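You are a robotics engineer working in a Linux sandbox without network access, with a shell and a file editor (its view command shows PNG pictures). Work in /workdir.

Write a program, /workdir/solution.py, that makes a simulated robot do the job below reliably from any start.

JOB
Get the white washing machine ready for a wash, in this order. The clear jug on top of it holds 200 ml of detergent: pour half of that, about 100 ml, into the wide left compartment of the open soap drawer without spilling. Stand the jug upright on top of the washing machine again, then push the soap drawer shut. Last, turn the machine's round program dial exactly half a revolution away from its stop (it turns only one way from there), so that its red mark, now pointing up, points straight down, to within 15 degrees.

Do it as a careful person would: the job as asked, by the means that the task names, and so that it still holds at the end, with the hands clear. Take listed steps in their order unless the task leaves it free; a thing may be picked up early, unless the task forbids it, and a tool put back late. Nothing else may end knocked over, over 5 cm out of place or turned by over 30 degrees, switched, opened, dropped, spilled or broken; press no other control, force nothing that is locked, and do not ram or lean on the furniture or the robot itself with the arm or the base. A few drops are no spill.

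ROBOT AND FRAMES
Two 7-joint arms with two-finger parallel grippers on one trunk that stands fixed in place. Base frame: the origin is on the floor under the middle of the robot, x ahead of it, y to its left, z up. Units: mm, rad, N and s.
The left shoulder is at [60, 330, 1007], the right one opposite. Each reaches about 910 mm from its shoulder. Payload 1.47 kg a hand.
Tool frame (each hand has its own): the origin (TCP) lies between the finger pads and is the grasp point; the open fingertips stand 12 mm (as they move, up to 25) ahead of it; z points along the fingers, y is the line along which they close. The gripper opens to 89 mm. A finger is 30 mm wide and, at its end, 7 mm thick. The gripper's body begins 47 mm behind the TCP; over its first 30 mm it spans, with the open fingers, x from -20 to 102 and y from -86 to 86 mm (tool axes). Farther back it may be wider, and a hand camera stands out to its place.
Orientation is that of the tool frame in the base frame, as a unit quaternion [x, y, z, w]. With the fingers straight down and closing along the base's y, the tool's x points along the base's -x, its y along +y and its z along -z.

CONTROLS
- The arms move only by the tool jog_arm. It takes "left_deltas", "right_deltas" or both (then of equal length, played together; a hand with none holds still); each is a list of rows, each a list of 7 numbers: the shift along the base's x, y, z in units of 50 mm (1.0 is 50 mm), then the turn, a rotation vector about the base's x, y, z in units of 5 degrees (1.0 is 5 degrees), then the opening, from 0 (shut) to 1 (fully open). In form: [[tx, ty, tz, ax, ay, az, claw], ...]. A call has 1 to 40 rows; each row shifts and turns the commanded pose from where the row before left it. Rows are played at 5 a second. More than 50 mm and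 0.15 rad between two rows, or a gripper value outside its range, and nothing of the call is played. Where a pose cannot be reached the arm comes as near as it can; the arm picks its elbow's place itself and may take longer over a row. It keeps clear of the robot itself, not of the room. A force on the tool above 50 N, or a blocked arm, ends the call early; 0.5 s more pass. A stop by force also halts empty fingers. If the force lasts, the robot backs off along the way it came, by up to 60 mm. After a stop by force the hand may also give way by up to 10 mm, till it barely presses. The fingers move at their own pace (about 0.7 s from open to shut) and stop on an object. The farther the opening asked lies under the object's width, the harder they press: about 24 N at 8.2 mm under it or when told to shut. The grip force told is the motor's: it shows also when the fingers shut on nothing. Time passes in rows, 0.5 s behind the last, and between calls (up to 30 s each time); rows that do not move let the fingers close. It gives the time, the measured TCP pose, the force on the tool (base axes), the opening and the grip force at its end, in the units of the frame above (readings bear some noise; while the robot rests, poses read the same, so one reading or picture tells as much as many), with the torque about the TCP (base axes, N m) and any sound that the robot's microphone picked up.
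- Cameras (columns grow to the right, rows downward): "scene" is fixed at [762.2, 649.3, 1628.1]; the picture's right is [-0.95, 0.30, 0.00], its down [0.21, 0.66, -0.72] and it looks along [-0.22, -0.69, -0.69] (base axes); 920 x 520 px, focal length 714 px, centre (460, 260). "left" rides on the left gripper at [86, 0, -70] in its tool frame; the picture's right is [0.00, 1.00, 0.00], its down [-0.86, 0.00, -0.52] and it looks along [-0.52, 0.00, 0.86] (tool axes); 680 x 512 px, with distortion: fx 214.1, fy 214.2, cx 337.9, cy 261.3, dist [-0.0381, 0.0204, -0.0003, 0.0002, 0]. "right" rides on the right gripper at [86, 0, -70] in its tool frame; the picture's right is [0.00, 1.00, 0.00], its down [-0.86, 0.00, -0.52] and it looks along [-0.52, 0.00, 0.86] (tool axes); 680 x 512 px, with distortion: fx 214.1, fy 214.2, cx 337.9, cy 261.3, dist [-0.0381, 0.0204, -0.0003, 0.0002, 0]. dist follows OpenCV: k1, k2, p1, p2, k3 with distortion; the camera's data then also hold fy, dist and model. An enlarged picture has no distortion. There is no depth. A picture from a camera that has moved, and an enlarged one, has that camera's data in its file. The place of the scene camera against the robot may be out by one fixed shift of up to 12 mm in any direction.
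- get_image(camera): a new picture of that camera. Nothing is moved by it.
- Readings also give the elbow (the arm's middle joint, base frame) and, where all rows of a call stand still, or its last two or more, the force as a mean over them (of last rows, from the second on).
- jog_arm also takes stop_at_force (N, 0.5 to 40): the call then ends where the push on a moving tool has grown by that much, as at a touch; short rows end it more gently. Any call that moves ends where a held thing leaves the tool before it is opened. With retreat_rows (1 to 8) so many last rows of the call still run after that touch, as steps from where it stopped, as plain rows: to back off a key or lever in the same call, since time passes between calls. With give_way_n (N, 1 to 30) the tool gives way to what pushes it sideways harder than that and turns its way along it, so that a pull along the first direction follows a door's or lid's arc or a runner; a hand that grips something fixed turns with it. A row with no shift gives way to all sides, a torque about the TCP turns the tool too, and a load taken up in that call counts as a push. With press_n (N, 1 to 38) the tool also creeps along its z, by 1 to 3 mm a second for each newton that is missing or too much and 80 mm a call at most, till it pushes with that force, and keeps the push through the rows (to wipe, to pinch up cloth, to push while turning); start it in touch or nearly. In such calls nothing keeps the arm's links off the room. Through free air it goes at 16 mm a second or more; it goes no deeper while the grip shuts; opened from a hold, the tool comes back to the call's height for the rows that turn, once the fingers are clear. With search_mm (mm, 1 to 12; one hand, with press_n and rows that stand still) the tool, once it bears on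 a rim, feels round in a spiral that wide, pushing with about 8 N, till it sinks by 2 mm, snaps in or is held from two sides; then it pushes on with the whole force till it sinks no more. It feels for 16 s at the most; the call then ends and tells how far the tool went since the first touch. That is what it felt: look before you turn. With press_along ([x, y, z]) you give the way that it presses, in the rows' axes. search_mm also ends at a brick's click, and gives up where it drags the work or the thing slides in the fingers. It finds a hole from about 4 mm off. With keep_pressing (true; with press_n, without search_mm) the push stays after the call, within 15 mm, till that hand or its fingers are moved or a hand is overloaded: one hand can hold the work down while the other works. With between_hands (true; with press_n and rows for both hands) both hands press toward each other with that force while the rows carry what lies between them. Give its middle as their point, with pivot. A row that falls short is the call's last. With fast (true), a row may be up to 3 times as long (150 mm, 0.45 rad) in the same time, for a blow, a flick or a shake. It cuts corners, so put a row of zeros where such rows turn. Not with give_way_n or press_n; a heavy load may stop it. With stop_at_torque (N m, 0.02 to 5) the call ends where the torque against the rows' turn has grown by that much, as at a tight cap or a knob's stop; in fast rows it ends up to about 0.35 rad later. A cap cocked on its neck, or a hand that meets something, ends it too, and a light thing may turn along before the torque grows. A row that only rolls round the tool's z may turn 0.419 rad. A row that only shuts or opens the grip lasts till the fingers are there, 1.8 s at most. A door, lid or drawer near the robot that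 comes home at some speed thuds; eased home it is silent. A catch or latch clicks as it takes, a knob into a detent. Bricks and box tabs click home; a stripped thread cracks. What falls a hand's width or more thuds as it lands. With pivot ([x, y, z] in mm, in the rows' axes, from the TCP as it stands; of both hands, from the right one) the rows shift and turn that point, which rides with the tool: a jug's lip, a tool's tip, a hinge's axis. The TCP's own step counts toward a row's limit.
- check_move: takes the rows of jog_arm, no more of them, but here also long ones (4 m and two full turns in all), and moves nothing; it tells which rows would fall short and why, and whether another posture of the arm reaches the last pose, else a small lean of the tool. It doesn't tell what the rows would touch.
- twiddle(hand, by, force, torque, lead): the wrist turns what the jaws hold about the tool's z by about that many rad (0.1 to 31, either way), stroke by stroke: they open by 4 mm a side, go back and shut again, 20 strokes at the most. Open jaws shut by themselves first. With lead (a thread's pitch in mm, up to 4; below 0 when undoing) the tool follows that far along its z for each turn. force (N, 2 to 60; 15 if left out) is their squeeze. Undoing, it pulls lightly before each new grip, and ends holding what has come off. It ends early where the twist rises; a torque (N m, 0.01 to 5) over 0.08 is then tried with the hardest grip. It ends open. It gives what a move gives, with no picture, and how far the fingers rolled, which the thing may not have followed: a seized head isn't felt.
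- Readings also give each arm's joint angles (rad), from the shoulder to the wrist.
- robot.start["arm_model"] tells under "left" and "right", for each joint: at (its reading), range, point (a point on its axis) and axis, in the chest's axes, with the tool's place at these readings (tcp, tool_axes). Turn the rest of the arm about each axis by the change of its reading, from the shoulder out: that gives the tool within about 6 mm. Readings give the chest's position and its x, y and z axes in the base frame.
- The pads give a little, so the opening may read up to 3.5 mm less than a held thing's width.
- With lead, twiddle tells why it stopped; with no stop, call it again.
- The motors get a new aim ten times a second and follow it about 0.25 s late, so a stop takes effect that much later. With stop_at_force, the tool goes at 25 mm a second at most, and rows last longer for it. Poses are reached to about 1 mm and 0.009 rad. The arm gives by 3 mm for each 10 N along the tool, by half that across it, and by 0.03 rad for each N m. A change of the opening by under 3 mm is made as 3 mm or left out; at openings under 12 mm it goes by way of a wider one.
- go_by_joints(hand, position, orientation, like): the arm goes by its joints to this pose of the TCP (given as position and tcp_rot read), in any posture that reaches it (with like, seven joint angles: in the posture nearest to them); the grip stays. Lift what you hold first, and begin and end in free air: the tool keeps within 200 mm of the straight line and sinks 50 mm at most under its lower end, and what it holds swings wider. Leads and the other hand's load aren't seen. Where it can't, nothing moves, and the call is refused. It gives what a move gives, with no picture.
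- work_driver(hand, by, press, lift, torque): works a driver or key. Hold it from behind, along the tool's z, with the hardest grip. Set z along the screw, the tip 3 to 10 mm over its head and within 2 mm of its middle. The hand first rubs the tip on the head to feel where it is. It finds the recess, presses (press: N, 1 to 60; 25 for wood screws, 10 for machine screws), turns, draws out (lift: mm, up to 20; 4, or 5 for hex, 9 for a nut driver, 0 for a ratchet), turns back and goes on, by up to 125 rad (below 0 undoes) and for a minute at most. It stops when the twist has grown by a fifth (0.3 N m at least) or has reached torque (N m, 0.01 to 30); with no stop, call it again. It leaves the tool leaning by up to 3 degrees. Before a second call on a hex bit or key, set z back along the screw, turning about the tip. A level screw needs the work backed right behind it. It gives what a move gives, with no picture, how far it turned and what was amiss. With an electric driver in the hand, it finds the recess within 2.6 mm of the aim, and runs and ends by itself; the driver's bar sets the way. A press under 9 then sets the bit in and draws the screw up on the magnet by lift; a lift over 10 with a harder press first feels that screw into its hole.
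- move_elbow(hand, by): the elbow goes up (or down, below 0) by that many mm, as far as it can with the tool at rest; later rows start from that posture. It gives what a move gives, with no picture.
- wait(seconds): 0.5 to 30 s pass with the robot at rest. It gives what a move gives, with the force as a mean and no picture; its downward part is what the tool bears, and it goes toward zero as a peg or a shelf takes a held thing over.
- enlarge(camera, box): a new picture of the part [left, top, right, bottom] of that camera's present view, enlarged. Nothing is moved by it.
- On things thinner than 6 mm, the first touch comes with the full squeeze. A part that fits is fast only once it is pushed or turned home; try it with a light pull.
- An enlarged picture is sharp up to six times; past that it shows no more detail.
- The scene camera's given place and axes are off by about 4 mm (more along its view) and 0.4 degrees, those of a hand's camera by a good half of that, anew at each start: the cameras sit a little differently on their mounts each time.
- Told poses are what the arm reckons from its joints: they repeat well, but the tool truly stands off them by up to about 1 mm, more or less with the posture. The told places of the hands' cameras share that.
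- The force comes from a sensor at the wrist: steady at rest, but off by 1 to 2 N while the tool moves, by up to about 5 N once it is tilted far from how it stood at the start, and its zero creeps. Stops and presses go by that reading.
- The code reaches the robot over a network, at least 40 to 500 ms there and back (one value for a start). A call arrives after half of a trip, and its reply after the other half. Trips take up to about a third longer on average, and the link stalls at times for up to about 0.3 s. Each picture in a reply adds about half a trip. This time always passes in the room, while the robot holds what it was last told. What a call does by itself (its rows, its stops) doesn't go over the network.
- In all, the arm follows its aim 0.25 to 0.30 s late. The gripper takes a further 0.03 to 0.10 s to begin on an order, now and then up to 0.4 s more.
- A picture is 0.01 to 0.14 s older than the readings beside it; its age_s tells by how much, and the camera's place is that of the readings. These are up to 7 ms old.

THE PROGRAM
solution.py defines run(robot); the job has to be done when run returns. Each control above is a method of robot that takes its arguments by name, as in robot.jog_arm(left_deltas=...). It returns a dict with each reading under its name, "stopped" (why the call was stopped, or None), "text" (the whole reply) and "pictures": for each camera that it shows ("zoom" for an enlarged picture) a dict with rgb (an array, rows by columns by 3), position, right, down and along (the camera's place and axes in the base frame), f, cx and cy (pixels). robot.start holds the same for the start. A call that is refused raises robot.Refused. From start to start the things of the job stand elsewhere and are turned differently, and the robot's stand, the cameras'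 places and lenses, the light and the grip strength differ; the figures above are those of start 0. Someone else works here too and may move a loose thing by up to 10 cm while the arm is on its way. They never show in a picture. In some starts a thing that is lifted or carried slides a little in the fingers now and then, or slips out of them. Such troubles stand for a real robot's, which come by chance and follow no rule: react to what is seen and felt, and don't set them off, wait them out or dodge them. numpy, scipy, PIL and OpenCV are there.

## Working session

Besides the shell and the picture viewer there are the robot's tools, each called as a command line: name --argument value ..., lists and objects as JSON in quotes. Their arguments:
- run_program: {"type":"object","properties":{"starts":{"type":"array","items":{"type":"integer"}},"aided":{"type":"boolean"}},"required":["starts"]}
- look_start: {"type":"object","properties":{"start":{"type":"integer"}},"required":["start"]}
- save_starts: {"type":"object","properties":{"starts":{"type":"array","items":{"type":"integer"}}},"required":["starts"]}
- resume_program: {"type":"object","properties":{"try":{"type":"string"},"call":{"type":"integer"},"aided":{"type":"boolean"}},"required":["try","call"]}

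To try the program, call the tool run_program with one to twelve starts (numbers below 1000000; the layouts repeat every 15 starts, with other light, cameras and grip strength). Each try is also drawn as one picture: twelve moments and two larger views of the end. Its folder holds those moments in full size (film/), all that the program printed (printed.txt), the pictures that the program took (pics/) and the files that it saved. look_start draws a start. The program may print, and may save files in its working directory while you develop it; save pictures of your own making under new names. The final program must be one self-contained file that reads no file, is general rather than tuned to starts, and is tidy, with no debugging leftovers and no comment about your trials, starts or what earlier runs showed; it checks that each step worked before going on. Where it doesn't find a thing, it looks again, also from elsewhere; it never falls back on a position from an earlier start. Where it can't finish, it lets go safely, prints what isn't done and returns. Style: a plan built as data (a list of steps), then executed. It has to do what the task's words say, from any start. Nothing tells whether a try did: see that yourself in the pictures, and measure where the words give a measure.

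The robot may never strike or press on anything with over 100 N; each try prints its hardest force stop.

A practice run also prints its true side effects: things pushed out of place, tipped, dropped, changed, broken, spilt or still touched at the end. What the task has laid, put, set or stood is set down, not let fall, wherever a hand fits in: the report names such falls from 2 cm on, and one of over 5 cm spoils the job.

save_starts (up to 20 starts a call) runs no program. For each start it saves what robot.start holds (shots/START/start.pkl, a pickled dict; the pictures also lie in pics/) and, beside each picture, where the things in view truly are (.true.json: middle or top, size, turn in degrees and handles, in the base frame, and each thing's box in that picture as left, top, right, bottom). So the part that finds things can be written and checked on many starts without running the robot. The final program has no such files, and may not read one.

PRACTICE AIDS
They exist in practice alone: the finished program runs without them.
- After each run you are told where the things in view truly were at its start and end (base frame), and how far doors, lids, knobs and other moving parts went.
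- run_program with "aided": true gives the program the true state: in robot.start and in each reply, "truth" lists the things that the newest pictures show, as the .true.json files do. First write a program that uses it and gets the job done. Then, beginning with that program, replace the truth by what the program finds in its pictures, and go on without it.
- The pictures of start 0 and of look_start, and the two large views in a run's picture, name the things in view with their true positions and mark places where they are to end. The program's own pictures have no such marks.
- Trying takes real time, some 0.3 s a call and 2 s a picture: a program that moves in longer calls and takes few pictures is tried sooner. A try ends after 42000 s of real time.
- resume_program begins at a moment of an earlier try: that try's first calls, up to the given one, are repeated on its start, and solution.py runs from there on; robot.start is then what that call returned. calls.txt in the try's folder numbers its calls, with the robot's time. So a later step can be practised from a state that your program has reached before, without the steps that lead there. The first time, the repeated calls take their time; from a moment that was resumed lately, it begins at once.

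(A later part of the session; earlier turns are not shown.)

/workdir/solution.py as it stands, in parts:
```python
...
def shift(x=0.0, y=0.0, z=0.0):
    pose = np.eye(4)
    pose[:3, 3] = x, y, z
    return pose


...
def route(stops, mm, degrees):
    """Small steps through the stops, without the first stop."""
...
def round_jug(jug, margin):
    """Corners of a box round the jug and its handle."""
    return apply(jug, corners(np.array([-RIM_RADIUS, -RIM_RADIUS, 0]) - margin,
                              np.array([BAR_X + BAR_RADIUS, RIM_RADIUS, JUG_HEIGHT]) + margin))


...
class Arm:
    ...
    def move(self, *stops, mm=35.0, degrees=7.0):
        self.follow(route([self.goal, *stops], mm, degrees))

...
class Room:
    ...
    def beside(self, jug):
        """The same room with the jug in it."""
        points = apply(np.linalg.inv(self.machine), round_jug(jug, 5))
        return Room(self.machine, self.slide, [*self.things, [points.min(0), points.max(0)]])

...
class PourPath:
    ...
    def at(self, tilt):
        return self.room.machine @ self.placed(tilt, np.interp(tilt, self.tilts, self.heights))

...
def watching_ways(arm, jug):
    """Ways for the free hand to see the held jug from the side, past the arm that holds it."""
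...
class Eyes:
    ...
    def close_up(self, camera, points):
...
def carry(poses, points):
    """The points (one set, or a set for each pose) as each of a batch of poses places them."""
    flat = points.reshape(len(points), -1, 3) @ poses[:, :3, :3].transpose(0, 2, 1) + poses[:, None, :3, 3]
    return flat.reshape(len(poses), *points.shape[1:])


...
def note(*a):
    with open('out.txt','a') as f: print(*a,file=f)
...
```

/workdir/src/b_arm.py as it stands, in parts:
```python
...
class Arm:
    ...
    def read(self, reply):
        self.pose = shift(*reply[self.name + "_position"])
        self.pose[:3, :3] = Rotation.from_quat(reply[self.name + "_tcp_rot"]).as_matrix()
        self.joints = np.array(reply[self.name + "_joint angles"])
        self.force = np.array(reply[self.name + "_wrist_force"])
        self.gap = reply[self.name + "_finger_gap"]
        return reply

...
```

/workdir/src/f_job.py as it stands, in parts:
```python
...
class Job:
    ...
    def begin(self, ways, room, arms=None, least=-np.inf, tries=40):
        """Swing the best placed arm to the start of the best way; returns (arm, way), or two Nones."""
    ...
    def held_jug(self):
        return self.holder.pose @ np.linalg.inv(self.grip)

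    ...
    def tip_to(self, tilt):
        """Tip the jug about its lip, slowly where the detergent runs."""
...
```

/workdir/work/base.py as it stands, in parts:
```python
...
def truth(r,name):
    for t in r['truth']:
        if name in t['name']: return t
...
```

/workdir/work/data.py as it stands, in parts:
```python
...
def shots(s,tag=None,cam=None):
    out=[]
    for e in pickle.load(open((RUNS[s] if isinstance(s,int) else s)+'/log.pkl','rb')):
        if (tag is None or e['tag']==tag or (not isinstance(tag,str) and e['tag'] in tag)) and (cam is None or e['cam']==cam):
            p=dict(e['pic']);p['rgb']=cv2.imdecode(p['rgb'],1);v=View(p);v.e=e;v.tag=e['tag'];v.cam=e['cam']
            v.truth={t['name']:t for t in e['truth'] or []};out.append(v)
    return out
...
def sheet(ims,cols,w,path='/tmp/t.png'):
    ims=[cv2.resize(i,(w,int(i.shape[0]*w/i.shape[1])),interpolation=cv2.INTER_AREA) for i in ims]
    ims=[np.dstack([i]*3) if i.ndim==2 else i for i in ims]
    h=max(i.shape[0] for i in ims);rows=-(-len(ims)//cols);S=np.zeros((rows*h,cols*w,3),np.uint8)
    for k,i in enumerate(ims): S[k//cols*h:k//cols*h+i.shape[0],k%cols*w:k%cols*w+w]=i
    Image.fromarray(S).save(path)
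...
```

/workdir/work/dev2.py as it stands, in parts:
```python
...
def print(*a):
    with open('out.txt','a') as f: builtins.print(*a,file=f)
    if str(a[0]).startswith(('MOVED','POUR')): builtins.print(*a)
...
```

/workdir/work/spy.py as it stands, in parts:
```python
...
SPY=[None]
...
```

```bash
cd /workdir; cat src/d_view.py src/e_find.py
```

```text
# ----------------------------------------------------------------------------------- cameras

class View:
    """A picture with its camera's place and lens, and the measures that are read from it."""

    def __init__(self, picture):
        self.rgb = np.asarray(picture["rgb"])
        self.pose = shift(*picture["position"])
        self.pose[:3, :3] = np.array([picture["right"], picture["down"], picture["along"]]).T
        self.focal = np.array([picture["f"], picture.get("fy") or picture["f"]], float)
        self.centre = np.array([picture["cx"], picture["cy"]], float)
        self.bend = picture["dist"][:2] if picture.get("dist") is not None else (0.0, 0.0)
        self.size = np.array(self.rgb.shape[1::-1])
        self.shades = np.log(self.rgb.astype(np.float32) + 12)
        self.fields = {}

    def project(self, points, pose=None):
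        pose = self.pose if pose is None else pose
        local = (np.asarray(points, float) - pose[:3, 3]) @ pose[:3, :3]
        flat = local[..., :2] / np.maximum(local[..., 2:], 1.0)
        r2 = np.minimum((flat ** 2).sum(-1, keepdims=True), 4.0)
        return self.centre + self.focal * flat * (1 + self.bend[0] * r2 + self.bend[1] * r2 ** 2)

    def pixels_per_mm(self, point):
        return self.focal[0] / max((point - self.pose[:3, 3]) @ self.pose[:3, 2], 30.0)

    def sample(self, image, pixels):
        """The image's values at these pixels; 0 outside it."""
        flat = np.clip(pixels, -9, 9999).astype(np.float32).reshape(-1, 2)
        padded = np.resize(flat, (-(-len(flat) // 1024), 1024, 2))
        values = cv2.remap(image, padded, None, cv2.INTER_LINEAR)
        return values.reshape(-1, *image.shape[2:])[:len(flat)].reshape(*pixels.shape[:-1], *image.shape[2:])

    def crests(self):
        """Thin edges, each pixel with its direction as a doubled angle; faint ones count nearly in full."""
        tint = self.shades - self.shades.mean(2, keepdims=True)
        layers = cv2.GaussianBlur(np.dstack([self.shades.mean(2), 1.2 * tint]), (0, 0), 1.3)
        dx, dy = (cv2.Sobel(layers, cv2.CV_32F, *order) for order in ((1, 0), (0, 1)))
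        power = (dx * dx + dy * dy).sum(2)
        field = np.dstack([(dx * dx - dy * dy).sum(2), 2 * (dx * dy).sum(2)])
        angle = np.arctan2(field[..., 1], field[..., 0]) / 2
        across = np.dstack([np.cos(angle), np.sin(angle)])
        pixels = np.dstack(np.meshgrid(*map(np.arange, self.size)))
        crest = power >= np.maximum(self.sample(power, pixels + across), self.sample(power, pixels - across))
        return field * (crest / (power + 14 * np.percentile(power, 30) + 1e-4))[..., None]

    def edge_field(self, spread):
        """The thin edges spread over so many pixels, at their full height."""
        spread = round(max(spread, 1.0), 1)
        if spread not in self.fields:
            self.fields[spread] = cv2.GaussianBlur(self.crests, (0, 0), spread) * (2.5 * spread)
        return self.fields[spread]

    def edge_match(self, edges, spread):
        """How well each edge piece (two points) lies on an edge of the picture, from -1 to 1."""
        ends = self.project(edges)
        u, v = np.moveaxis(ends[..., 1, :] - ends[..., 0, :], -1, 0)
        field = self.sample(self.edge_field(spread), ends.mean(-2))
        return (field[..., 0] * (v * v - u * u) - field[..., 1] * 2 * u * v) / (u * u + v * v + 1e-9)


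class Eyes:
    """Takes pictures, whole or enlarged round given points."""

    def __init__(self, robot, arms):
        self.robot, self.arms = robot, arms
        self.lenses = {name: View(picture) for name, picture in robot.start["pictures"].items()}

    def whole(self, camera):
        return View(self.robot.get_image(camera=camera)["pictures"][camera])

    def close_up(self, camera, points):
        lens = self.lenses[camera]
        pose = self.arms[camera].pose @ self.arms[camera].camera if camera in self.arms else lens.pose
        pixels = lens.project(points, pose)
        low = np.clip(pixels.min(0), 0, lens.size - 60)
        high = np.clip(pixels.max(0), low + 60, lens.size)
        box = [int(value) for value in (*low, *high)]
        return View(self.robot.enlarge(camera=camera, box=box)["pictures"]["zoom"])


# ----------------------------------------------------------------------------------- finding

YAWS = np.arange(-180, 180, 1.0)
StandingJug = collections.namedtuple("StandingJug", "place level quality handles")
HeldJug = collections.namedtuple("HeldJug", "pose level quality")


def grid(*axes):
    return np.stack(np.meshgrid(*axes, indexing="ij"), -1).reshape(-1, len(axes)).astype(float)


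def placements(x, y, z, yaw):
    """A batch of upright poses."""
    poses = np.tile(np.eye(4), (len(x), 1, 1))
    poses[:, :3, :3] = Rotation.from_rotvec(np.radians(yaw)[:, None] * Z).as_matrix()
    poses[:, 0, 3], poses[:, 1, 3], poses[:, 2, 3] = x, y, z
    return poses


def nudged(jug, nudges):
    """A batch of the jug's poses, each shifted and turned a little about the middle of its handle."""
    moves = np.tile(np.eye(4), (len(nudges), 1, 1))
    moves[:, :3, :3] = Rotation.from_rotvec(np.radians(nudges[:, 3:6])).as_matrix()
    moves[:, :3, 3] = nudges[:, :3]
    return jug @ shift(BAR_X, 0, GRIP_Z) @ moves @ shift(-BAR_X, 0, -GRIP_Z)


def carry(poses, points):
    """The points (one set, or a set for each pose) as each of a batch of poses places them."""
    flat = points.reshape(len(points), -1, 3) @ poses[:, :3, :3].transpose(0, 2, 1) + poses[:, None, :3, 3]
    return flat.reshape(len(poses), *points.shape[1:])


def chain(points):
    """Edge pieces between the successive points of a line."""
    return np.stack([points[..., :-1, :], points[..., 1:, :]], -2)


def line(a, b, count):
    return chain(np.linspace(a, b, count + 1))


def rate(score, candidates):
    return np.concatenate([score(part) for part in np.array_split(candidates, len(candidates) // 2000 + 1)])


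def climb(score, start, spread, rounds=9, count=240):
    """Seek the best score near a start by drawing ever closer clouds of candidates."""
    random, mean, cover = np.random.default_rng(0), np.array(start, float), np.diag(np.square(spread, dtype=float))
    for _ in range(rounds):
        candidates = np.vstack([mean, random.multivariate_normal(mean, cover, count)])
        best = candidates[np.argsort(-score(candidates))[:count // 8]]
        cover = 0.75 * (best - mean).T @ (best - mean) / len(best) + 0.15 * cover
        mean = best.mean(0)
    return mean, score(mean[None])[0]


def match(views, edges, blur):
    """Mean match of batches of edges in the views, forgiving misses by about blur mm."""
    middle = edges[0].mean((0, 1))
    return np.mean([view.edge_match(edges, blur * view.pixels_per_mm(middle)).mean(1) for view in views], 0)


LEDGE_EDGES = np.concatenate([
    line((0, 133, LEDGE_Z), (0, 247, LEDGE_Z), 8), line((-LEDGE_OUT, 133, 765), (-LEDGE_OUT, 247, 765), 8),
    *(line((-LEDGE_OUT + 3, y, LEDGE_Z), (-3, y, LEDGE_Z), 5) for y in LEDGE_Y)])
TRAY_EDGES = np.concatenate([
    line((3, 92, 818), (3, 288, 818), 8), line((19, 92, 820), (19, 288, 820), 10),
    *(line((45, y + 0.5, 814), (135, y + 0.5, 814), 9) for y in TRAY_WALLS)])
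DIAL_EDGES = chain(ring(21, 0, 32)[[*range(32), 0]][:, ::-1] + (-DIAL_HEIGHT, DIAL_Y, DIAL_Z))
BODY_EDGES = np.concatenate([line((-1, -120, 834), (-1, 280, 834), 20), DIAL_EDGES[::2]])


def drawer_score(views, blur):
    edges = np.concatenate([LEDGE_EDGES, TRAY_EDGES])[None]
    return lambda at: match(views, carry(placements(at[:, 0], at[:, 1], 0, at[:, 2]), edges), blur)


def spot_drawer(views):
    """Rough (x, y, yaw) of the open drawer's face, sought all over the space before the robot."""
    candidates = grid(np.arange(250, 700, 6), np.arange(-420, 200, 6), np.arange(-15, 16, 5))
    scores = rate(drawer_score(views, 3.0), candidates)
    return max((climb(drawer_score(views, 2.0), candidates[index], (4, 4, 2), 5, 80)
                for index in np.argsort(-scores)[:12]), key=lambda found: found[1])[0]


def fit_machine(view, rough):
    """The machine's (x, y, yaw) and the drawer's slide from a close-up, and how well they match it."""
    at = climb(drawer_score([view], 2.5), rough, (6, 6, 1.5))[0]
    at, quality = climb(drawer_score([view], 0.8), at, (2, 2, 0.5))
    face, slides = shift(*at[:2]) @ turn(Z, at[2]), np.arange(100.0, 205)
    scores = match([view], apply(face, BODY_EDGES + slides[:, None, None, None] * X), 1.0)
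    slide = slides[scores.argmax()]
    return np.array([*apply(face, slide * X)[:2], at[2], slide]), quality, scores.max()


def top_shade(view, machine):
    """The colour of the machine's bare top in this view."""
    pixels = view.project(apply(machine, grid(np.arange(20, 300, 12), np.arange(-270, 280, 12), [TOP_Z])))
    shades = view.sample(view.shades, pixels[((pixels > 1) & (pixels < view.size - 2)).all(1)])
    shades = shades[shades.mean(1) >= np.percentile(shades.mean(1), 40)] if len(shades) > 20 else view.shades
    return np.median(shades.reshape(-1, 3), 0)


def colour_parts(shades):
    """Brightness, blue against red, and green against both."""
    red, green, blue = np.moveaxis(shades, -1, 0)
    return (red + green + blue) / 3, blue - red, green - (red + blue) / 2


def detergent_map(view, white):
    """How like the detergent, seen through the jug, each pixel is beside a white surface."""
    light, blue, green = colour_parts(cv2.GaussianBlur(view.shades, (0, 0), 1.0) - white)
    return np.exp(-((light + 0.85) / 0.35) ** 4 - ((blue - 0.2) / 0.16) ** 4 - ((green + 0.05) / 0.1) ** 4)


def arcs(radius, z, angles):
    radius, z, angles = np.broadcast_arrays(radius, z, angles)
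    return np.stack([radius * np.cos(angles), radius * np.sin(angles), z], -1)


def jug_edges(view, poses, levels):
    """The edges that a view shows of a batch of jugs: (vessel, detergent, handle)."""
    eye = np.einsum("nji,nj->ni", poses[:, :3, :3], view.pose[:3, 3] - poses[:, :3, 3])
    toward = np.arctan2(eye[:, 1], eye[:, 0])[:, None]
    reach, full = np.hypot(eye[:, 0], eye[:, 1])[:, None], np.linspace(-np.pi, np.pi, 33)

    def graze(inset):
        return np.arccos(np.clip((jug_radius(eye[:, 2:]) - inset) / reach, -1, 1))

    def flanks(inset, heights):
        return [chain(arcs(jug_radius(heights) - inset, heights, toward + side * graze(inset))) for side in (1, -1)]

    def front(inset, z):
        return chain(arcs(jug_radius(z) - inset, z, toward + graze(inset) * np.linspace(-1, 1, 13)))

    surface = arcs(1.0, 0.0, toward + full)
    slope = -(surface * poses[:, None, 2, :3]).sum(-1) / poses[:, 2:3, 2]
    heights = levels[:, None] + slope * (jug_radius(levels[:, None]) - JUG_WALL)
    vessel = [chain(arcs(RIM_RADIUS, JUG_HEIGHT, toward + full)), front(0.0, 0.0), *flanks(0.0, np.linspace(5, 145, 15))]
    detergent = [chain(arcs(jug_radius(heights) - JUG_WALL, heights, toward + full)), front(JUG_WALL, JUG_FLOOR),
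                 *flanks(JUG_WALL, JUG_FLOOR + (levels[:, None] - JUG_FLOOR) * np.linspace(0, 1, 4))]
    across = np.cross(np.gradient(HANDLE, axis=0), HANDLE - eye[:, None])
    across *= BAR_RADIUS / np.linalg.norm(across, axis=-1, keepdims=True)
    handle = [chain(HANDLE + across), chain(HANDLE - across)]
    return [carry(poses, np.concatenate(part, 1)) for part in (vessel, detergent, handle)]


def jug_score(view, poses, levels, blur, weights):
    parts = zip(jug_edges(view, poses, levels), weights)
    return sum(weight * match([view], edges, blur) for edges, weight in parts if weight) / sum(weights)


def spot_jug(views, machine):
    """Rough place of the jug's foot, sought all over the machine's top."""
    places = apply(machine, grid(np.arange(30, DEPTH - 30, 6), np.arange(30 - HALF_WIDTH, HALF_WIDTH - 30, 6), [TOP_Z]))
    inside = np.vstack([ring(radius, z, 8) for radius in (15, 34) for z in (10, 22)])
    scores = []
    for view in views:
        likeness = detergent_map(view, top_shade(view, machine))
        within, around = (view.sample(likeness, view.project(places[:, None] + points)).mean(1)
                          for points in (inside, ring(66, 0, 16)))
        scores.append(within - around)
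    return places[np.sum(scores, 0).argmax()]


def fit_jug(view, place, level):
    """The standing jug near a rough place, with how well its handle matches at each of the YAWS."""
    def score(blur):
        return lambda at: (jug_score(view, placements(*at.T[:3], np.zeros(len(at))), at[:, 3], blur, (1, 2, 0))
                           - 4e-4 * (at[:, 2] - TOP_Z) ** 2)

    at = climb(score(2.5), (*place[:2], TOP_Z, level), (9, 9, 2, 5), 8)[0]
    at = climb(score(1.0), at, (2, 2, 2, 2), 7)[0]
    at = climb(score(0.5), at, (0.7, 0.7, 0.7, 0.7), 7)[0]
    turned, levels = placements(*np.tile(at[:3], (len(YAWS), 1)).T, YAWS), np.full(len(YAWS), at[3])
    quality = jug_score(view, turned[:1], levels[:1], 0.8, (1, 1, 0))[0]
    return StandingJug(at[:2], at[3], quality, jug_score(view, turned, levels, 1.2, (0, 0, 1)))


def fit_held_jug(view, expected, level, spread):
    """The held jug as a camera sees it from outside: its pose, its level, and how well they match."""
    def score(blur, weights):
        return lambda at: jug_score(view, nudged(expected, at), np.clip(at[:, 6], 5, 70), blur, weights)

    at = climb(score(3.0, (1, 1, 0.5)), (0, 0, 0, 0, 0, 0, level), (spread, spread, spread, 1.5, 1.5, 2, 4), 10, 300)[0]
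    at = climb(score(1.2, (1, 0.5, 0.5)), at, (2, 2, 2, 1, 1, 1.5, 2), 10, 300)[0]
    filled = np.c_[np.tile(at[:6], (120, 1)), np.linspace(6, 66, 120)]
    at = filled[score(0.8, (0, 1, 0))(filled).argmax()]
    at = climb(score(0.5, (1, 2, 0.5)), at, (0.7, 0.7, 0.7, 0.4, 0.4, 0.8, 0.7), 10, 300)[0]
    return HeldJug(nudged(expected, at[None])[0], at[6], score(0.5, (0, 1, 0))(at[None])[0])


def fit_jug_in_hand(view, expected):
    """The held jug as the holding hand's camera sees it, slid in the fingers or not, and how well it matches."""
    def score(blur):
        def rated(at):
            vessel, _, handle = jug_edges(view, nudged(expected, at), np.full(len(at), 20.0))
            above_fingers = handle.reshape(len(at), 2, -1, 2, 3)[:, :, :5].reshape(len(at), -1, 2, 3)
            return (match([view], vessel, blur) + 0.4 * match([view], above_fingers, blur)) / 1.4 - strain(at)
        return rated

    def strain(at):
        return 3e-4 * (at[:, :3] ** 2).sum(1) + 1e-3 * at[:, 4] ** 2

    starts = (climb(score(1.5), (0, 0, -1, lean, -1, 0), (1.5, 2, 2.5, 2.5, 1.5, 3), 10, 400)[0] for lean in (0, 6, -6))
    at, quality = max((climb(score(0.5), at, [0.7] * 6, 10, 300) for at in starts), key=lambda found: found[1])
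    return nudged(expected, at[None])[0], quality


def find_things(views, machine, jug):
    """Boxes in the machine frame to keep out of: the top behind the jug, and what stands on it farther front."""
    back = max(DEPTH / 2, apply(np.linalg.inv(machine), jug[:3, 3])[0] + RIM_RADIUS + 15)
    heights = TOP_Z + np.arange(8, 320, 12)
    cells = grid(np.arange(20, back, 10), np.arange(25 - HALF_WIDTH, HALF_WIDTH - 20, 10), heights)
    filled = np.hypot(*(apply(machine, cells) - jug[:3, 3])[:, :2].T) > RIM_RADIUS + 30
    for view in views:
        light, blue, green = colour_parts(cv2.GaussianBlur(view.shades, (0, 0), 0.6) - top_shade(view, machine))
        bare = (light > -0.7) & (np.abs(blue) < 0.3) & (np.abs(green) < 0.2)
        margin = 1 + 2 * round(8 * view.pixels_per_mm(jug[:3, 3]))
        bare = cv2.erode(bare.astype(np.float32), np.ones((margin, margin)))
        filled &= view.sample(bare, view.project(apply(machine, cells))) < 0.5
    tall = 12 * np.cumprod(filled.reshape(-1, len(heights)), 1).sum(1)
    places, boxes = cells[::len(heights), :2], [[(back + 10, -HALF_WIDTH, 0), (DEPTH, HALF_WIDTH, TOP_Z + 310)]]
    for strip in np.arange(-HALF_WIDTH, HALF_WIDTH, 60):
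        part = (places[:, 1] >= strip) & (places[:, 1] < strip + 60) & (tall > 12)
        if part.sum() >= 4:
            boxes.append([(*(places[part].min(0) - 5), 0), (*(places[part].max(0) + 5), TOP_Z + tall[part].max() - 20)])
    return boxes


def detergent_in_drawer(view, room):
    """The share of the wide compartment's floor that looks blue."""
    floor = grid(np.arange(50, 120, 5) - room.slide, np.linspace(TRAY_WALLS[2] + 12, TRAY_WALLS[3] - 12, 12), [750])
    shades = view.sample(view.shades, view.project(apply(room.machine, floor))) - top_shade(view, room.machine)
    return np.mean(colour_parts(shades)[1] > 0.25)


def seen_slide(view, machine):
    """How far the drawer stands out, by the edges of its ledge."""
    slides = np.arange(-10.0, 200)
    return slides[match([view], apply(machine, LEDGE_EDGES - slides[:, None, None, None] * X), 1.5).argmax()]


def fit_dial(views, dial):
    """The dial's pose from close-ups of its round face, and how well it matches."""
    face = DIAL_EDGES - (0, DIAL_Y, DIAL_Z)

    def score(blur):
        return lambda at: match(views, apply(dial, face + at[:, None, None]), blur)

    offsets = grid(*[np.arange(-16, 17, 1.6)] * 3)
    at, quality = climb(score(0.3), offsets[rate(score(0.9), offsets).argmax()], (1, 1, 1))
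    return dial @ shift(*at), quality


def mark_angle(view, dial):
    """Where the red mark points, clockwise from straight up, or None where it isn't seen."""
    angles, radii = np.radians(np.arange(0.0, 360.0))[:, None], np.linspace(12, 21, 7)
    points = arcs(radii, -DIAL_HEIGHT - 1.0, angles)[..., [2, 1, 0]] * (1, -1, 1)
    red, green, blue = np.moveaxis(view.sample(view.shades, view.project(apply(dial, points))), -1, 0)
    redness = (red - (green + blue) / 2 > 0.6).mean(1)
    if redness.max() < 0.5:
        return None
    return np.degrees(np.angle((redness * np.exp(1j * angles[:, 0])).sum()))
```

```bash
cd /workdir; cat work/data.py work/spy.py work/v2.py work/build.sh; ls runs runs/018*/ runs/018*/pics | head -80; cat runs/018*/out.txt | cut -c1-220
```

```text
import pickle,glob,os,sys,time
from PIL import Image
for n in ('a_head','b_arm','c_paths','d_view','e_find'):
    f=f'/workdir/src/{n}.py'
    if os.path.exists(f): exec(compile(open(f).read(),f,'exec'))
np.set_printoptions(precision=2,suppress=True,linewidth=200)
RUNS={int(p.split('start')[1]):p for p in sorted(glob.glob('/workdir/runs/01[23]_start*'))}
LAY={0:(840,9,-177,616,-150),1:(752,30,133,616,-100),2:(768,32,113,566,-100),3:(684,-65,4,616,-100),4:(608,-46,42,516,-150),5:(666,-124,148,566,-150),6:(781,108,-170,616,-50),7:(655,13,139,566,-100),8:(781,45,-86,566,-100),9:(785,41,108,616,-100),10:(810,-72,82,616,-150),11:(731,30,85,566,-50),12:(754,71,-72,566,-100),13:(664,67,-23,566,-100),14:(688,85,129,516,-50)}
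def shots(s,tag=None,cam=None):
    out=[]
    for e in pickle.load(open((RUNS[s] if isinstance(s,int) else s)+'/log.pkl','rb')):
        if (tag is None or e['tag']==tag or (not isinstance(tag,str) and e['tag'] in tag)) and (cam is None or e['cam']==cam):
            p=dict(e['pic']);p['rgb']=cv2.imdecode(p['rgb'],1);v=View(p);v.e=e;v.tag=e['tag'];v.cam=e['cam']
            v.truth={t['name']:t for t in e['truth'] or []};out.append(v)
    return out
def tool(v,name=None):
    r=v.e['read'];n=name or v.cam;T=shift(*r[n+'_position']);T[:3,:3]=Rotation.from_quat(r[n+'_tcp_rot']).as_matrix();return T
def machine_of(s): return shift(*LAY[s%15][3:])
def true_jug(t,off=23.5): return shift(*t['centre'])@turn(Z,t['yaw'])@turn(Y,-t['tilt'])@shift(-off,0,-75)
def sheet(ims,cols,w,path='/tmp/t.png'):
    ims=[cv2.resize(i,(w,int(i.shape[0]*w/i.shape[1])),interpolation=cv2.INTER_AREA) for i in ims]
    ims=[np.dstack([i]*3) if i.ndim==2 else i for i in ims]
    h=max(i.shape[0] for i in ims);rows=-(-len(ims)//cols);S=np.zeros((rows*h,cols*w,3),np.uint8)
    for k,i in enumerate(ims): S[k//cols*h:k//cols*h+i.shape[0],k%cols*w:k%cols*w+w]=i
    Image.fromarray(S).save(path)
def dots(im,uv,col=(255,0,0),r=1):
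    for p in np.asarray(uv).reshape(-1,2):
        if np.all(np.abs(p)<5000): cv2.circle(im,tuple(np.round(p*16).astype(int).tolist()),int(r*16),col,-1,cv2.LINE_AA,4)
    return im


# ---- development wrapper (not part of the solution)
import pickle,builtins,inspect,time
np.set_printoptions(precision=2,suppress=True,linewidth=200,legacy='1.25')
def note(*a):
    with open('out.txt','a') as f: builtins.print(*a,file=f)
class Spy:
    def __init__(s,robot): s.r=robot;s.start=robot.start;s.Refused=robot.Refused;s.last=robot.start;s.log=[];s.truth={};s.n=0;s.job=None;s.see(robot.start)
    def see(s,r):
        for t in r.get('truth') or []: s.truth[t['name']]=t
    def __getattr__(s,n):
        def f(**k):
            st=[x.function for x in inspect.stack(0)[1:12] if x.function in vars(Job)]
            try: r=getattr(s.r,n)(**k)
            except s.Refused as e: note('   REFUSED',n,st,str(e)[:200]);raise
            s.n+=1
            if 'time_s' in r: s.last=r
            for l in r['text'].split('\n'):
                if any(w in l for w in ('sound','heard','short','stopp','left the','click','thud')): note('   >>',s.n,n,st[:1],l[:110])
            if n=='go_by_joints': note('   swing',s.n,k['hand'],st[:3],np.array(r[k['hand']+'_joint angles']),'dq',np.abs(np.array(r[k['hand']+'_joint angles'])-k['like']).max().round(2))
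            if 'twist_dial' in st[:1]: note('      F',[np.array(r[a+'_wrist_force']) for a in('left','right') if a+'_deltas' in k],[np.array(r[a+'_wrist_torque']) for a in('left','right') if a+'_deltas' in k])
            for c,p in r['pictures'].items():
                s.see(r)
                q=dict(p);q['rgb']=cv2.imencode('.png',p['rgb'])[1]
                s.log.append(dict(tag=st[0] if st else '',stack=st,n=s.n,cam=k.get('camera'),pic=q,truth=r.get('truth'),extra=dict(grip=getattr(s.job,'grip',None),holder=getattr(getattr(s.job,'holder',None),'name',None),jug=getattr(s.job,'jug',None),level=getattr(s.job,'level',None),machine=getattr(getattr(s.job,'room',None),'machine',None)),read={a:b for a,b in s.last.items() if a not in('pictures','truth','text')}))
            return r
        return f
SPY=[None]
def brief(x):
    if isinstance(x,StandingJug): return f"{x.place.round(1)} ml {volume(x.level):.0f} q{x.quality:.2f} yaw {YAWS[x.handles.argmax()]} h{x.handles.max():.2f}"
    if isinstance(x,HeldJug): return f"{brief(x.pose)} ml {volume(x.level):.0f} q{x.quality:.2f}"
    if isinstance(x,Way): return f"way {x.merit:.2f} {x.detail[1].bearing if x.detail and isinstance(x.detail[1],PourPath) else x.detail if x.detail and np.isscalar(x.detail[0]) else ''}"
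    if isinstance(x,Arm): return x.name
    if isinstance(x,np.ndarray) and x.shape==(4,4): return f"{x[:3,3].round(1)} yaw {yaw_of(x):.1f} tilt {tilt_of(x):.1f}"
    if isinstance(x,(tuple,list)): return '('+', '.join(map(brief,x))+')'
    if isinstance(x,(float,np.floating)): return f"{x:.2f}"
    return str(x)
def traced(f,name,args=False):
    def g(*a,**k):
        r=f(*a,**k);t=SPY[0].truth.get('water jug')
        note(f"{SPY[0].n:3d} t{SPY[0].last['time_s']:.0f}",name,brief(a[1:]) if args else '',brief(r),f"TRUE {t['centre']} {t['yaw']} tilt {t['tilt']}" if t and SPY[0].start.get('truth') and name in('see_jug','look_at_level','fit_jug_in_hand') else '');return r
    return g
for _n in ('fit_machine','fit_jug','fit_held_jug','fit_jug_in_hand','fit_dial','mark_angle','seen_slide','detergent_in_drawer','spot_jug','spot_drawer'): globals()[_n]=traced(globals()[_n],_n)
for _n in ('begin','see_jug','take_hold','look_at_level','turn_jug'): setattr(Job,_n,traced(getattr(Job,_n),_n))
Job.tip_to=traced(Job.tip_to,'tip_to',True)
_sd=Job.set_down
def _set_down(self,place):
    a=self.holder;_sd(self,place);note('    set down at',(a.pose@np.linalg.inv(self.grip))[:3,3]-place[:3,3],'grip',brief(self.grip))
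Job.set_down=_set_down
_init=Job.__init__
def _job(self,robot): _init(self,robot);robot.job=self
Job.__init__=_job
_run=run
def run(robot):
    SPY[0]=Spy(robot)
    try: _run(SPY[0])
    finally: note('END t',SPY[0].last['time_s'],'calls',SPY[0].n);pickle.dump(SPY[0].log,open('log.pkl','wb'))
exec(open('/workdir/work/data.py').read())
ims=[]
for r in sys.argv[1:]:
    V=shots('/workdir/runs/'+r,'look_at_level');V=[v for v in V if v.cam!='scene'][:4]
    for v in V:
        e=v.e['extra'];J=tool(v,e['holder'])@np.linalg.inv(e['grip']);f=fit_held_jug(v,J,e['level'],4)
        im=v.rgb.copy()
        for ed,c in zip(jug_edges(v,f.pose[None],np.array([f.level])),((255,0,0),(0,255,0),(255,0,255))): dots(im,v.project(ed.mean(-2)),c,1)
        ims.append(im)
sheet(ims,4,480)
#!/bin/bash
cd /workdir; cat src/{a_head,b_arm,c_paths,d_view,e_find,f_job}.py > solution.py
[ "$1" = dev ] && cat work/spy.py >> solution.py
python -c "import ast;ast.parse(open('solution.py').read())" && wc -l solution.py
runs:
002_start0
003_start0
004_start11
005_start11
006_start0
007_start11
008_start0
009_start0
010_start0
011_start0
012_start3
012_start4
013_start1
013_start10
013_start11
013_start12
013_start13
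013_start14
013_start2
013_start5
013_start6
013_start7
013_start8
013_start9
014_start9
015_start9
016_start0
016_start7
017_start0
018_start0

runs/018_start0/:
calls.txt
film
film.png
out.txt
pics
printed.txt
solution.py

runs/018_start0/pics:
057_zoom.json
057_zoom.png
067_zoom.json
067_zoom.png
077_zoom.json
077_zoom.png
086_zoom.json
086_zoom.png
096_zoom.json
096_zoom.png
105_zoom.json
105_zoom.png
114_zoom.json
114_zoom.png
124_zoom.json
124_zoom.png
133_zoom.json
133_zoom.png
142_zoom.json
142_zoom.png
151_zoom.json
151_zoom.png
160_zoom.json
160_zoom.png
169_zoom.json
169_zoom.png
177_zoom.json
177_zoom.png
186_zoom.json
186_zoom.png
195_zoom.json
195_zoom.png
t 91.6 cmd 76.9 reck 76.8 [-8. -6. -9. -8. -9. -9.] [0.49, 0.21, 0.24] [79]
t 101.9 cmd 77.4 reck 77.4 [-6. -3. -3. -2. -4. -3.] [0.49, 0.2, 0.2] [79]
t 112.4 cmd 77.9 reck 77.7 [-10. -12. -13. -14. -12. -12.] [0.5, 0.19, 0.17] [79]
t 122.8 cmd 78.4 reck 78.2 [30. 53. 64. 61. 62. 63.] [0.51, 0.22, 0.17] [80]
t 133.3 cmd 78.9 reck 78.6 [61. 60. 58. 60. 60. 62.] [0.5, 0.21, 0.17] [80]
t 143.7 cmd 79.4 reck 79.2 [62. 60. 61. 60. 59. 59.] [0.49, 0.21, 0.21] [81]
t 154.1 cmd 79.9 reck 79.7 [54. 55. 54. 55. 54. 54.] [0.51, 0.21, 0.19] [81]
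t 164.6 cmd 80.4 reck 80.2 [51. 49. 47. 47. 47. 45.] [0.51, 0.22, 0.19] [82]
t 175.0 cmd 80.9 reck 80.6 [52. 54. 55. 56. 56. 54.] [0.51, 0.2, 0.17] [82]
t 185.4 cmd 81.4 reck 81.4 [63. 62. 61. 60. 63. 60.] [0.51, 0.22, 0.22] [83]
t 195.9 cmd 81.9 reck 81.8 [59. 59. 59. 60. 60. 61.] [0.5, 0.21, 0.22] [84]
t 206.4 cmd 82.4 reck 82.3 [67. 66. 66. 68. 66. 66.] [0.51, 0.2, 0.22] [84]
t 216.9 cmd 82.9 reck 82.6 [56. 57. 50. 50. 48. 49.] [0.52, 0.2, 0.22] [84]
t 227.4 cmd 83.4 reck 83.3 [53. 50. 52. 48. 49. 50.] [0.51, 0.2, 0.21] [85]
t 237.8 cmd 83.9 reck 83.9 [55. 54. 53. 53. 51. 52.] [0.54, 0.21, 0.23] [86]
t 248.1 cmd 84.4 reck 84.2 [ 88. 104. 109. 110. 111. 110.] [0.52, 0.24, 0.22] [86]
```

```bash
cd /workdir; cat solution.py | tail -30; sed -n 25,50p runs/016_start0/calls.txt | cut -c1-160; grep -n -i "pour\|level\|ml" runs/016_start0/out.txt | cut -c1-200 | head -30
```

```text
    """Where the red mark points, clockwise from straight up, or None where it isn't seen."""
    angles, radii = np.radians(np.arange(0.0, 360.0))[:, None], np.linspace(12, 21, 7)
    points = arcs(radii, -DIAL_HEIGHT - 1.0, angles)[..., [2, 1, 0]] * (1, -1, 1)
    red, green, blue = np.moveaxis(view.sample(view.shades, view.project(apply(dial, points))), -1, 0)
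    redness = (red - (green + blue) / 2 > 0.6).mean(1)
    if redness.max() < 0.5:
        return None
    return np.degrees(np.angle((redness * np.exp(1j * angles[:, 0])).sum()))
np.set_printoptions(precision=2,suppress=True,legacy='1.25',linewidth=200)
def note(*a):
    with open('out.txt','a') as f: print(*a,file=f)
class Mini(Arm):
    def __init__(s,robot,name):
        s.robot,s.name=robot,name;s.read(robot.start);s.goal,s.opening,s.clicks=s.pose,0.0,0
class Rig:
    def __init__(s,robot,name,machine,slide,bearing,side):
        s.robot=robot;s.a=Mini(robot,name);s.grip=handle_grip(side,80,24);s.pour=PourPath(Room(machine,slide),bearing);s.n=name
    def go(s,tilts): s.a.play([s.pour.at(t)@s.grip for t in tilts])
    def tilt(s): return tilt_of(s.a.pose@np.linalg.inv(s.grip))
    def w(s,sec=0.5):
        r=s.a.read(s.robot.wait(seconds=sec));s.t=r['time_s'];s.T=r[s.n+'_wrist_torque'];return r[s.n+'_mean force'][2]
    def shot(s,box=(370,230,660,440)):
        p=s.robot.enlarge(camera='scene',box=list(box));return [t['tilt'] for t in p['truth'] if t['name']=='water jug']
def run(robot):
    g=Rig(robot,'right',shift(612.1,-150.1)@turn(Z,-0.5),159.5,180,1)
    w0=g.w(2);t=76.4
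    for k in range(16):
        t+=0.5;g.go([t]);W=[]
        for i in range(6): W.append((g.w()-w0)/0.0098)
        note(f"t {g.t:.1f} cmd {t:.1f} reck {g.tilt():.1f}",np.round(W),g.T,g.shot())
25 46.8 s jog_arm
26 49.2 s jog_arm
27 55.1 s jog_arm
28 58.1 s go_by_joints
29 58.6 s enlarge
30 62.5 s jog_arm
31 63.0 s enlarge
32 66.8 s jog_arm
33 75.8 s jog_arm
34 78.8 s jog_arm
35 83.8 s wait
36 93.0 s jog_arm
37 94.6 s jog_arm
38 95.0 s enlarge
39 99.0 s jog_arm
40 99.4 s enlarge
41 103.4 s jog_arm
42 112.3 s jog_arm
43 118.3 s jog_arm
44 123.2 s wait
45 132.2 s jog_arm
46 134.9 s jog_arm
47 135.4 s enlarge
48 139.3 s jog_arm
49 139.8 s enlarge
50 143.7 s jog_arm
5: 11 t12 fit_jug  [831.7  10.8] ml 198 q0.63 yaw -178.0 h0.80 
6: 12 t12 fit_jug  [833.4   4. ] ml 199 q0.69 yaw -177.0 h0.74 
7: 13 t12 fit_jug  [844.7  13.5] ml 211 q0.64 yaw -178.0 h0.79 
15: 19 t35 fit_jug  [837.2   6.2] ml 187 q0.58 yaw -176.0 h0.95 
17: 21 t38 fit_jug  [837.6   6.2] ml 198 q0.59 yaw -177.0 h0.76 
19: 23 t41 fit_jug  [837.6   6.2] ml 199 q0.65 yaw -177.0 h0.68 
22:   swing 28 left ['begin', 'pour_dose'] [ 0.47 -0.96 -1.23  1.99  0.39  2.08 -0.19] dq 0.02
24: 29 t58 fit_held_jug  [478.7  89.3 895.3] yaw 179.8 tilt 0.7 ml 208 q0.54 
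25: 31 t62 fit_held_jug  [474.5  81.8 896.8] yaw 178.0 tilt 1.0 ml 202 q0.68 
26: 32 t67 look_at_level  201.94 TRUE [451.0, 83.0, 970.0] 180.0 tilt 2
29: 38 t95 fit_held_jug  [476.9  85.3 893.4] yaw -177.8 tilt 6.9 ml 208 q0.48 
30: 40 t99 fit_held_jug  [472.7  76.8 895.3] yaw 178.7 tilt 7.6 ml 196 q0.70 
31: 41 t103 look_at_level  196.26 TRUE [450.0, 85.0, 968.0] -179.0 tilt 7
34: 47 t135 fit_held_jug  [472.2  91.1 889.4] yaw 179.6 tilt 0.6 ml 4 q0.49 
35: 49 t139 fit_held_jug  [471.8  85.2 898. ] yaw 175.1 tilt 2.4 ml 9 q0.50 
36: 50 t144 look_at_level  8.79 TRUE [450.0, 89.0, 969.0] -178.0 tilt 1
40: 58 t162 fit_jug  [834.5  12.9] ml 21 q0.49 yaw -176.0 h0.89 
41: 59 t162 fit_jug  [841.7  18.5] ml 41 q0.76 yaw -177.0 h0.81 
```

```bash
cd /workdir; cat > /tmp/a.py <<'E'
exec(open('/workdir/work/data.py').read())
fs=sorted(glob.glob('/workdir/runs/018_start0/pics/*_zoom.png'))
ims=[np.array(Image.open(fs[i]).convert('RGB')) for i in (2,3,14,15)]
print(ims[0].shape)
V=[v for v in shots('/workdir/runs/016_start0','look_at_level') if v.cam!='scene']
ims+=[v.rgb for v in V[1:3]]
sheet(ims,3,640)
E
python /tmp/a.py
```

```text
(520, 920, 3)
```

View /tmp/t.png

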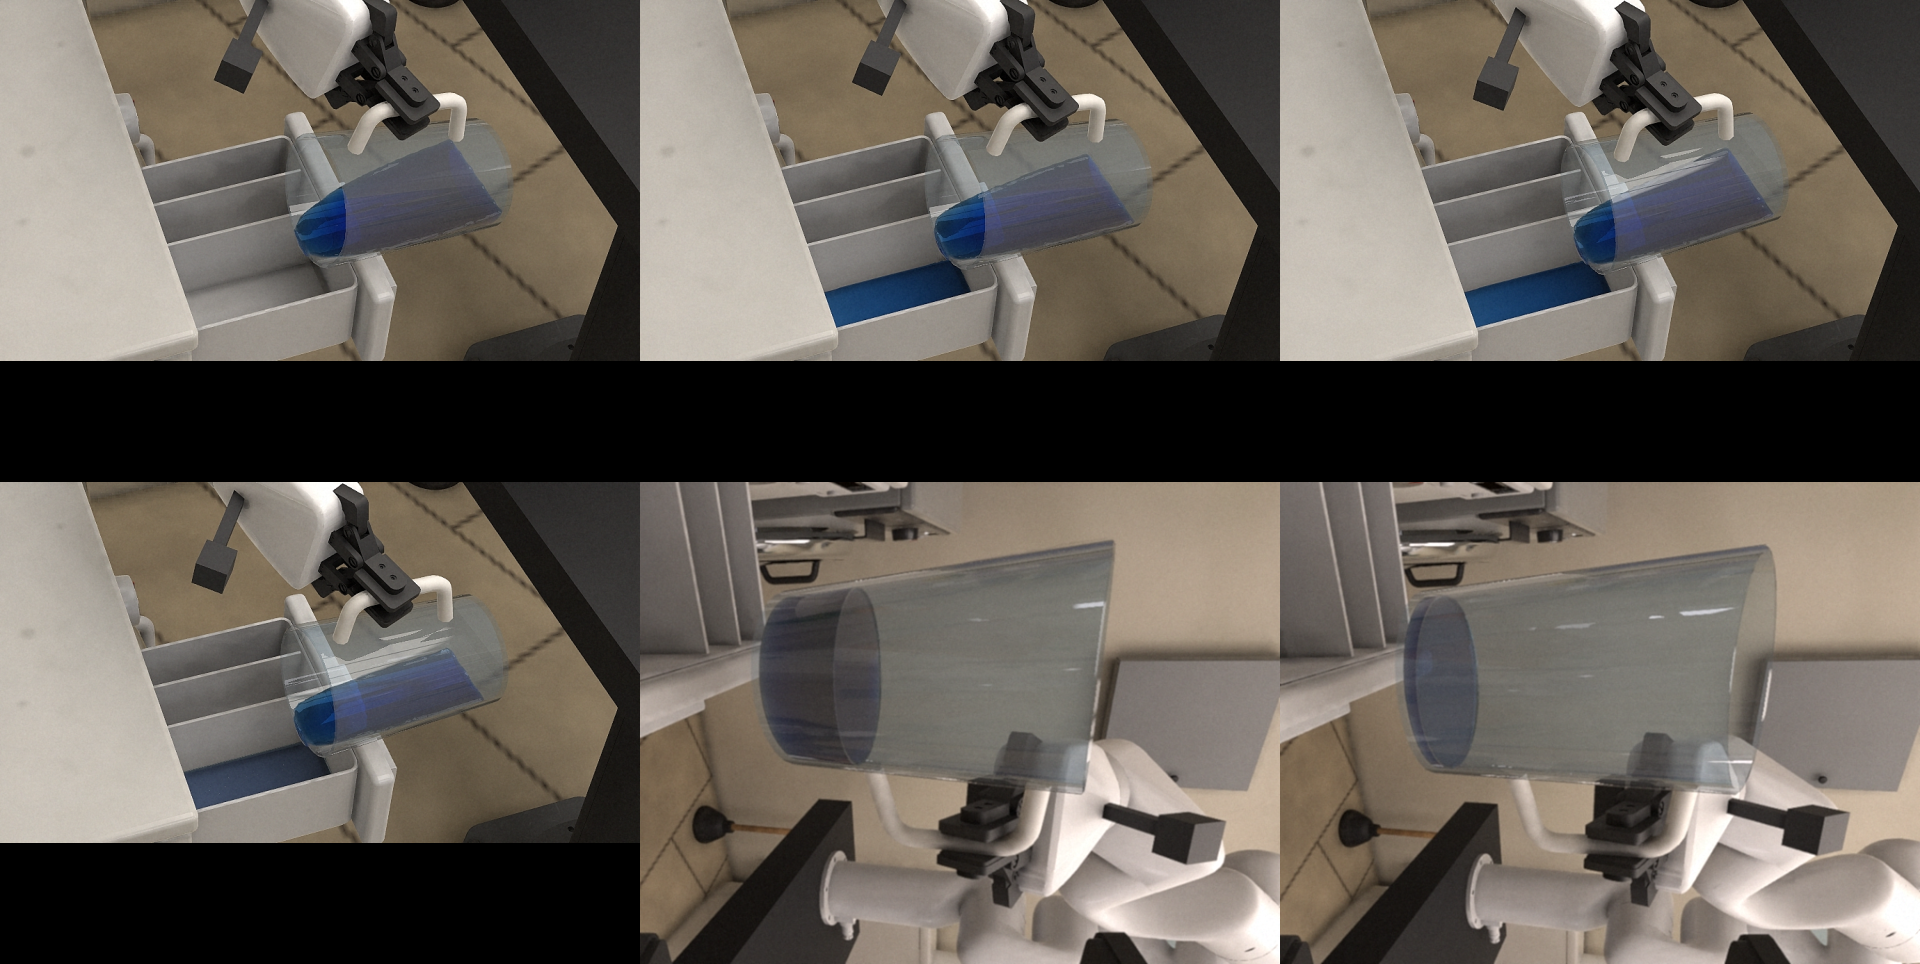

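```bash
cd /workdir; cat > work/x1.py <<'E'

def exp_pour(self):
    self.carry(route([self.held_jug(), self.pour.at(0)], 15, 4))
    self.tilt = 0.0
    a=self.holder;watcher=a.other
    self.tip_to(68)
    J=self.held_jug()
    _, watch = self.begin(watching_ways(watcher, J@shift(-20,0,40)), self.room.beside(J), [watcher], tries=20)
    watcher.move(watch.stops[1])
    def shot(): self.eyes.close_up(watcher.name, np.vstack([round_jug(self.held_jug(),5),self.held_jug()[:3,3]-[0,0,90]]));return SPY[0].truth['water jug']['tilt']
    def w():
        r=self.robot.wait(seconds=0.5);return r[a.name+'_mean force'][2]/0.0098
    w0=w();note('start',shot())
    for t in (72,75,78,81,84):
        self.tip_to(t)
        for k in range(4): note(t,round(SPY[0].last['time_s'],1),shot(),round(w()-w0))
    watcher.move(watch.stops[0])
    self.tip_to(0)
Job.exp_pour=exp_pour
PLAN[3:]=[('x',exp_pour),('s',Job.stand_jug)]
E
work/build.sh dev; cat work/x1.py >> solution.py
```

```text
1271 solution.py
```

run_program --starts '[1]' --aided true

```text
start 1: the program ran to its end; ended at 165 s after 92 calls; force stops 0; side effects: none; picture: runs/019_start1/film.png
truly, at the start (base frame, mm): water jug middle [735.0, 48.0, 925.0], turned 133.0 degrees; washing machine soap drawer middle [537.0, 85.0, 770.0], slid to 160.0 (shut 0.0, open 200.0); washing machine top top [895.0, -100.0, 850.0], turned -90.0 degrees; washing machine program dial middle [606.0, -95.0, 776.0], turned to 0.0 degrees (shut 0.0, open 315.0); washing machine power button middle [614.0, -250.0, 760.0], slid to -0.0 (shut 0.0, open 2.0)
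truly, at the end (base frame, mm): water jug middle [733.0, 49.0, 925.0], turned 134.0 degrees; washing machine soap drawer middle [537.0, 85.0, 770.0], slid to 160.0 (shut 0.0, open 200.0); washing machine top top [895.0, -100.0, 850.0], turned -90.0 degrees; washing machine program dial middle [606.0, -95.0, 776.0], turned to 0.0 degrees (shut 0.0, open 315.0)
truly, parts that move: washing machine soap drawer slides from 0 (shut) to 200 (open) mm: 160 at the start, 160 to 160 on the way, 160 at the end; washing machine program dial turns from 0 (shut) to 315 (open) degrees: 0 at the start, 0 to 0 on the way, 0 at the end; washing machine power button slides from 0 (shut) to 2 (open) mm: -0 at the start, -0 to -0 on the way, -0 at the end; small spray bottle trigger turns from 0 (shut) to 20 (open) degrees: -0 at the start, -0 to -0 on the way, -0 at the end; towel warmer button slides from 0 (shut) to 3 (open) mm: -0 at the start, -0 to -0 on the way, -0 at the end; towel warmer lid turns from 0 (shut) to 95 (open) degrees: -0 at the start, -0 to -0 on the way, -0 at the end; washing machine start button slides from 0 (shut) to 2 (open) mm: -0 at the start, -0 to -0 on the way, -0 at the end
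About 108 ml of 201 ml were poured.
The washing machine is ready.
```

```bash
cd /workdir; tail -40 runs/019_start1/out.txt | cut -c1-150; cat > /tmp/a.py <<'E'
exec(open('/workdir/work/data.py').read())
V=shots('/workdir/runs/019_start1','exp_pour')
sheet([V[i].rgb for i in (0,4,5,8,9,10,12,13,14,16,17,20)],4,480)
E
python /tmp/a.py
```

```text
 23 t40 fit_jug  [753.2  32.6] ml 203 q0.58 yaw 134.0 h0.66 
 23 t40 see_jug  [753.2  32.6 850. ] yaw 134.0 tilt 0.0 TRUE [735.0, 48.0, 925.0] 133.0 tilt 0
 25 t45 take_hold  True 
 28 t60 tip_to (68) None 
   swing 29 right ['begin', 'exp_pour'] [-1.06 -0.07 -0.22  1.88  0.58  2.53 -1.03] dq 0.06
 29 t64 begin  (right, way 0.66 ) 
start 69
 33 t73 tip_to (72) None 
72 72.8 73 -2
72 74.7 73 -1
72 76.6 73 -2
72 78.5 73 -2
 42 t83 tip_to (75) None 
75 82.7 76 7
75 84.5 76 9
75 86.4 76 9
75 88.3 76 10
 51 t92 tip_to (78) None 
78 92.5 79 39
78 94.3 79 40
78 96.2 79 40
78 98.2 79 40
 60 t102 tip_to (81) None 
81 102.4 82 59
81 104.3 82 86
81 106.2 82 88
81 108.1 82 89
 69 t112 tip_to (84) None 
84 112.2 85 83
84 114.0 85 82
84 116.0 85 83
84 117.9 85 82
 80 t136 tip_to (0) None 
 82 t141 fit_jug_in_hand  ([751.6  28.1 881.9] yaw 131.8 tilt 1.1, 0.51) TRUE [734.0, 47.0, 958.0] 133.0 tilt 1
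   >> 84 jog_arm ['set_down'] stopped in row 7 (left hand): the force on the tool changed by as much as was asked; the commanded pose now li
    set down at [0.74 0.12 2.13] grip [90.8  3.6 96.6] yaw -100.0 tilt 114.0
 88 t153 fit_jug  [753.6  32.9] ml 87 q0.57 yaw 135.0 h0.80 
 89 t153 fit_jug  [739.4  22. ] ml 100 q0.66 yaw 133.0 h0.67 
 89 t153 see_jug  [753.6  32.9 850. ] yaw 134.0 tilt 0.0 TRUE [733.0, 49.0, 925.0] 134.0 tilt 0
END t 164.6 calls 92
```

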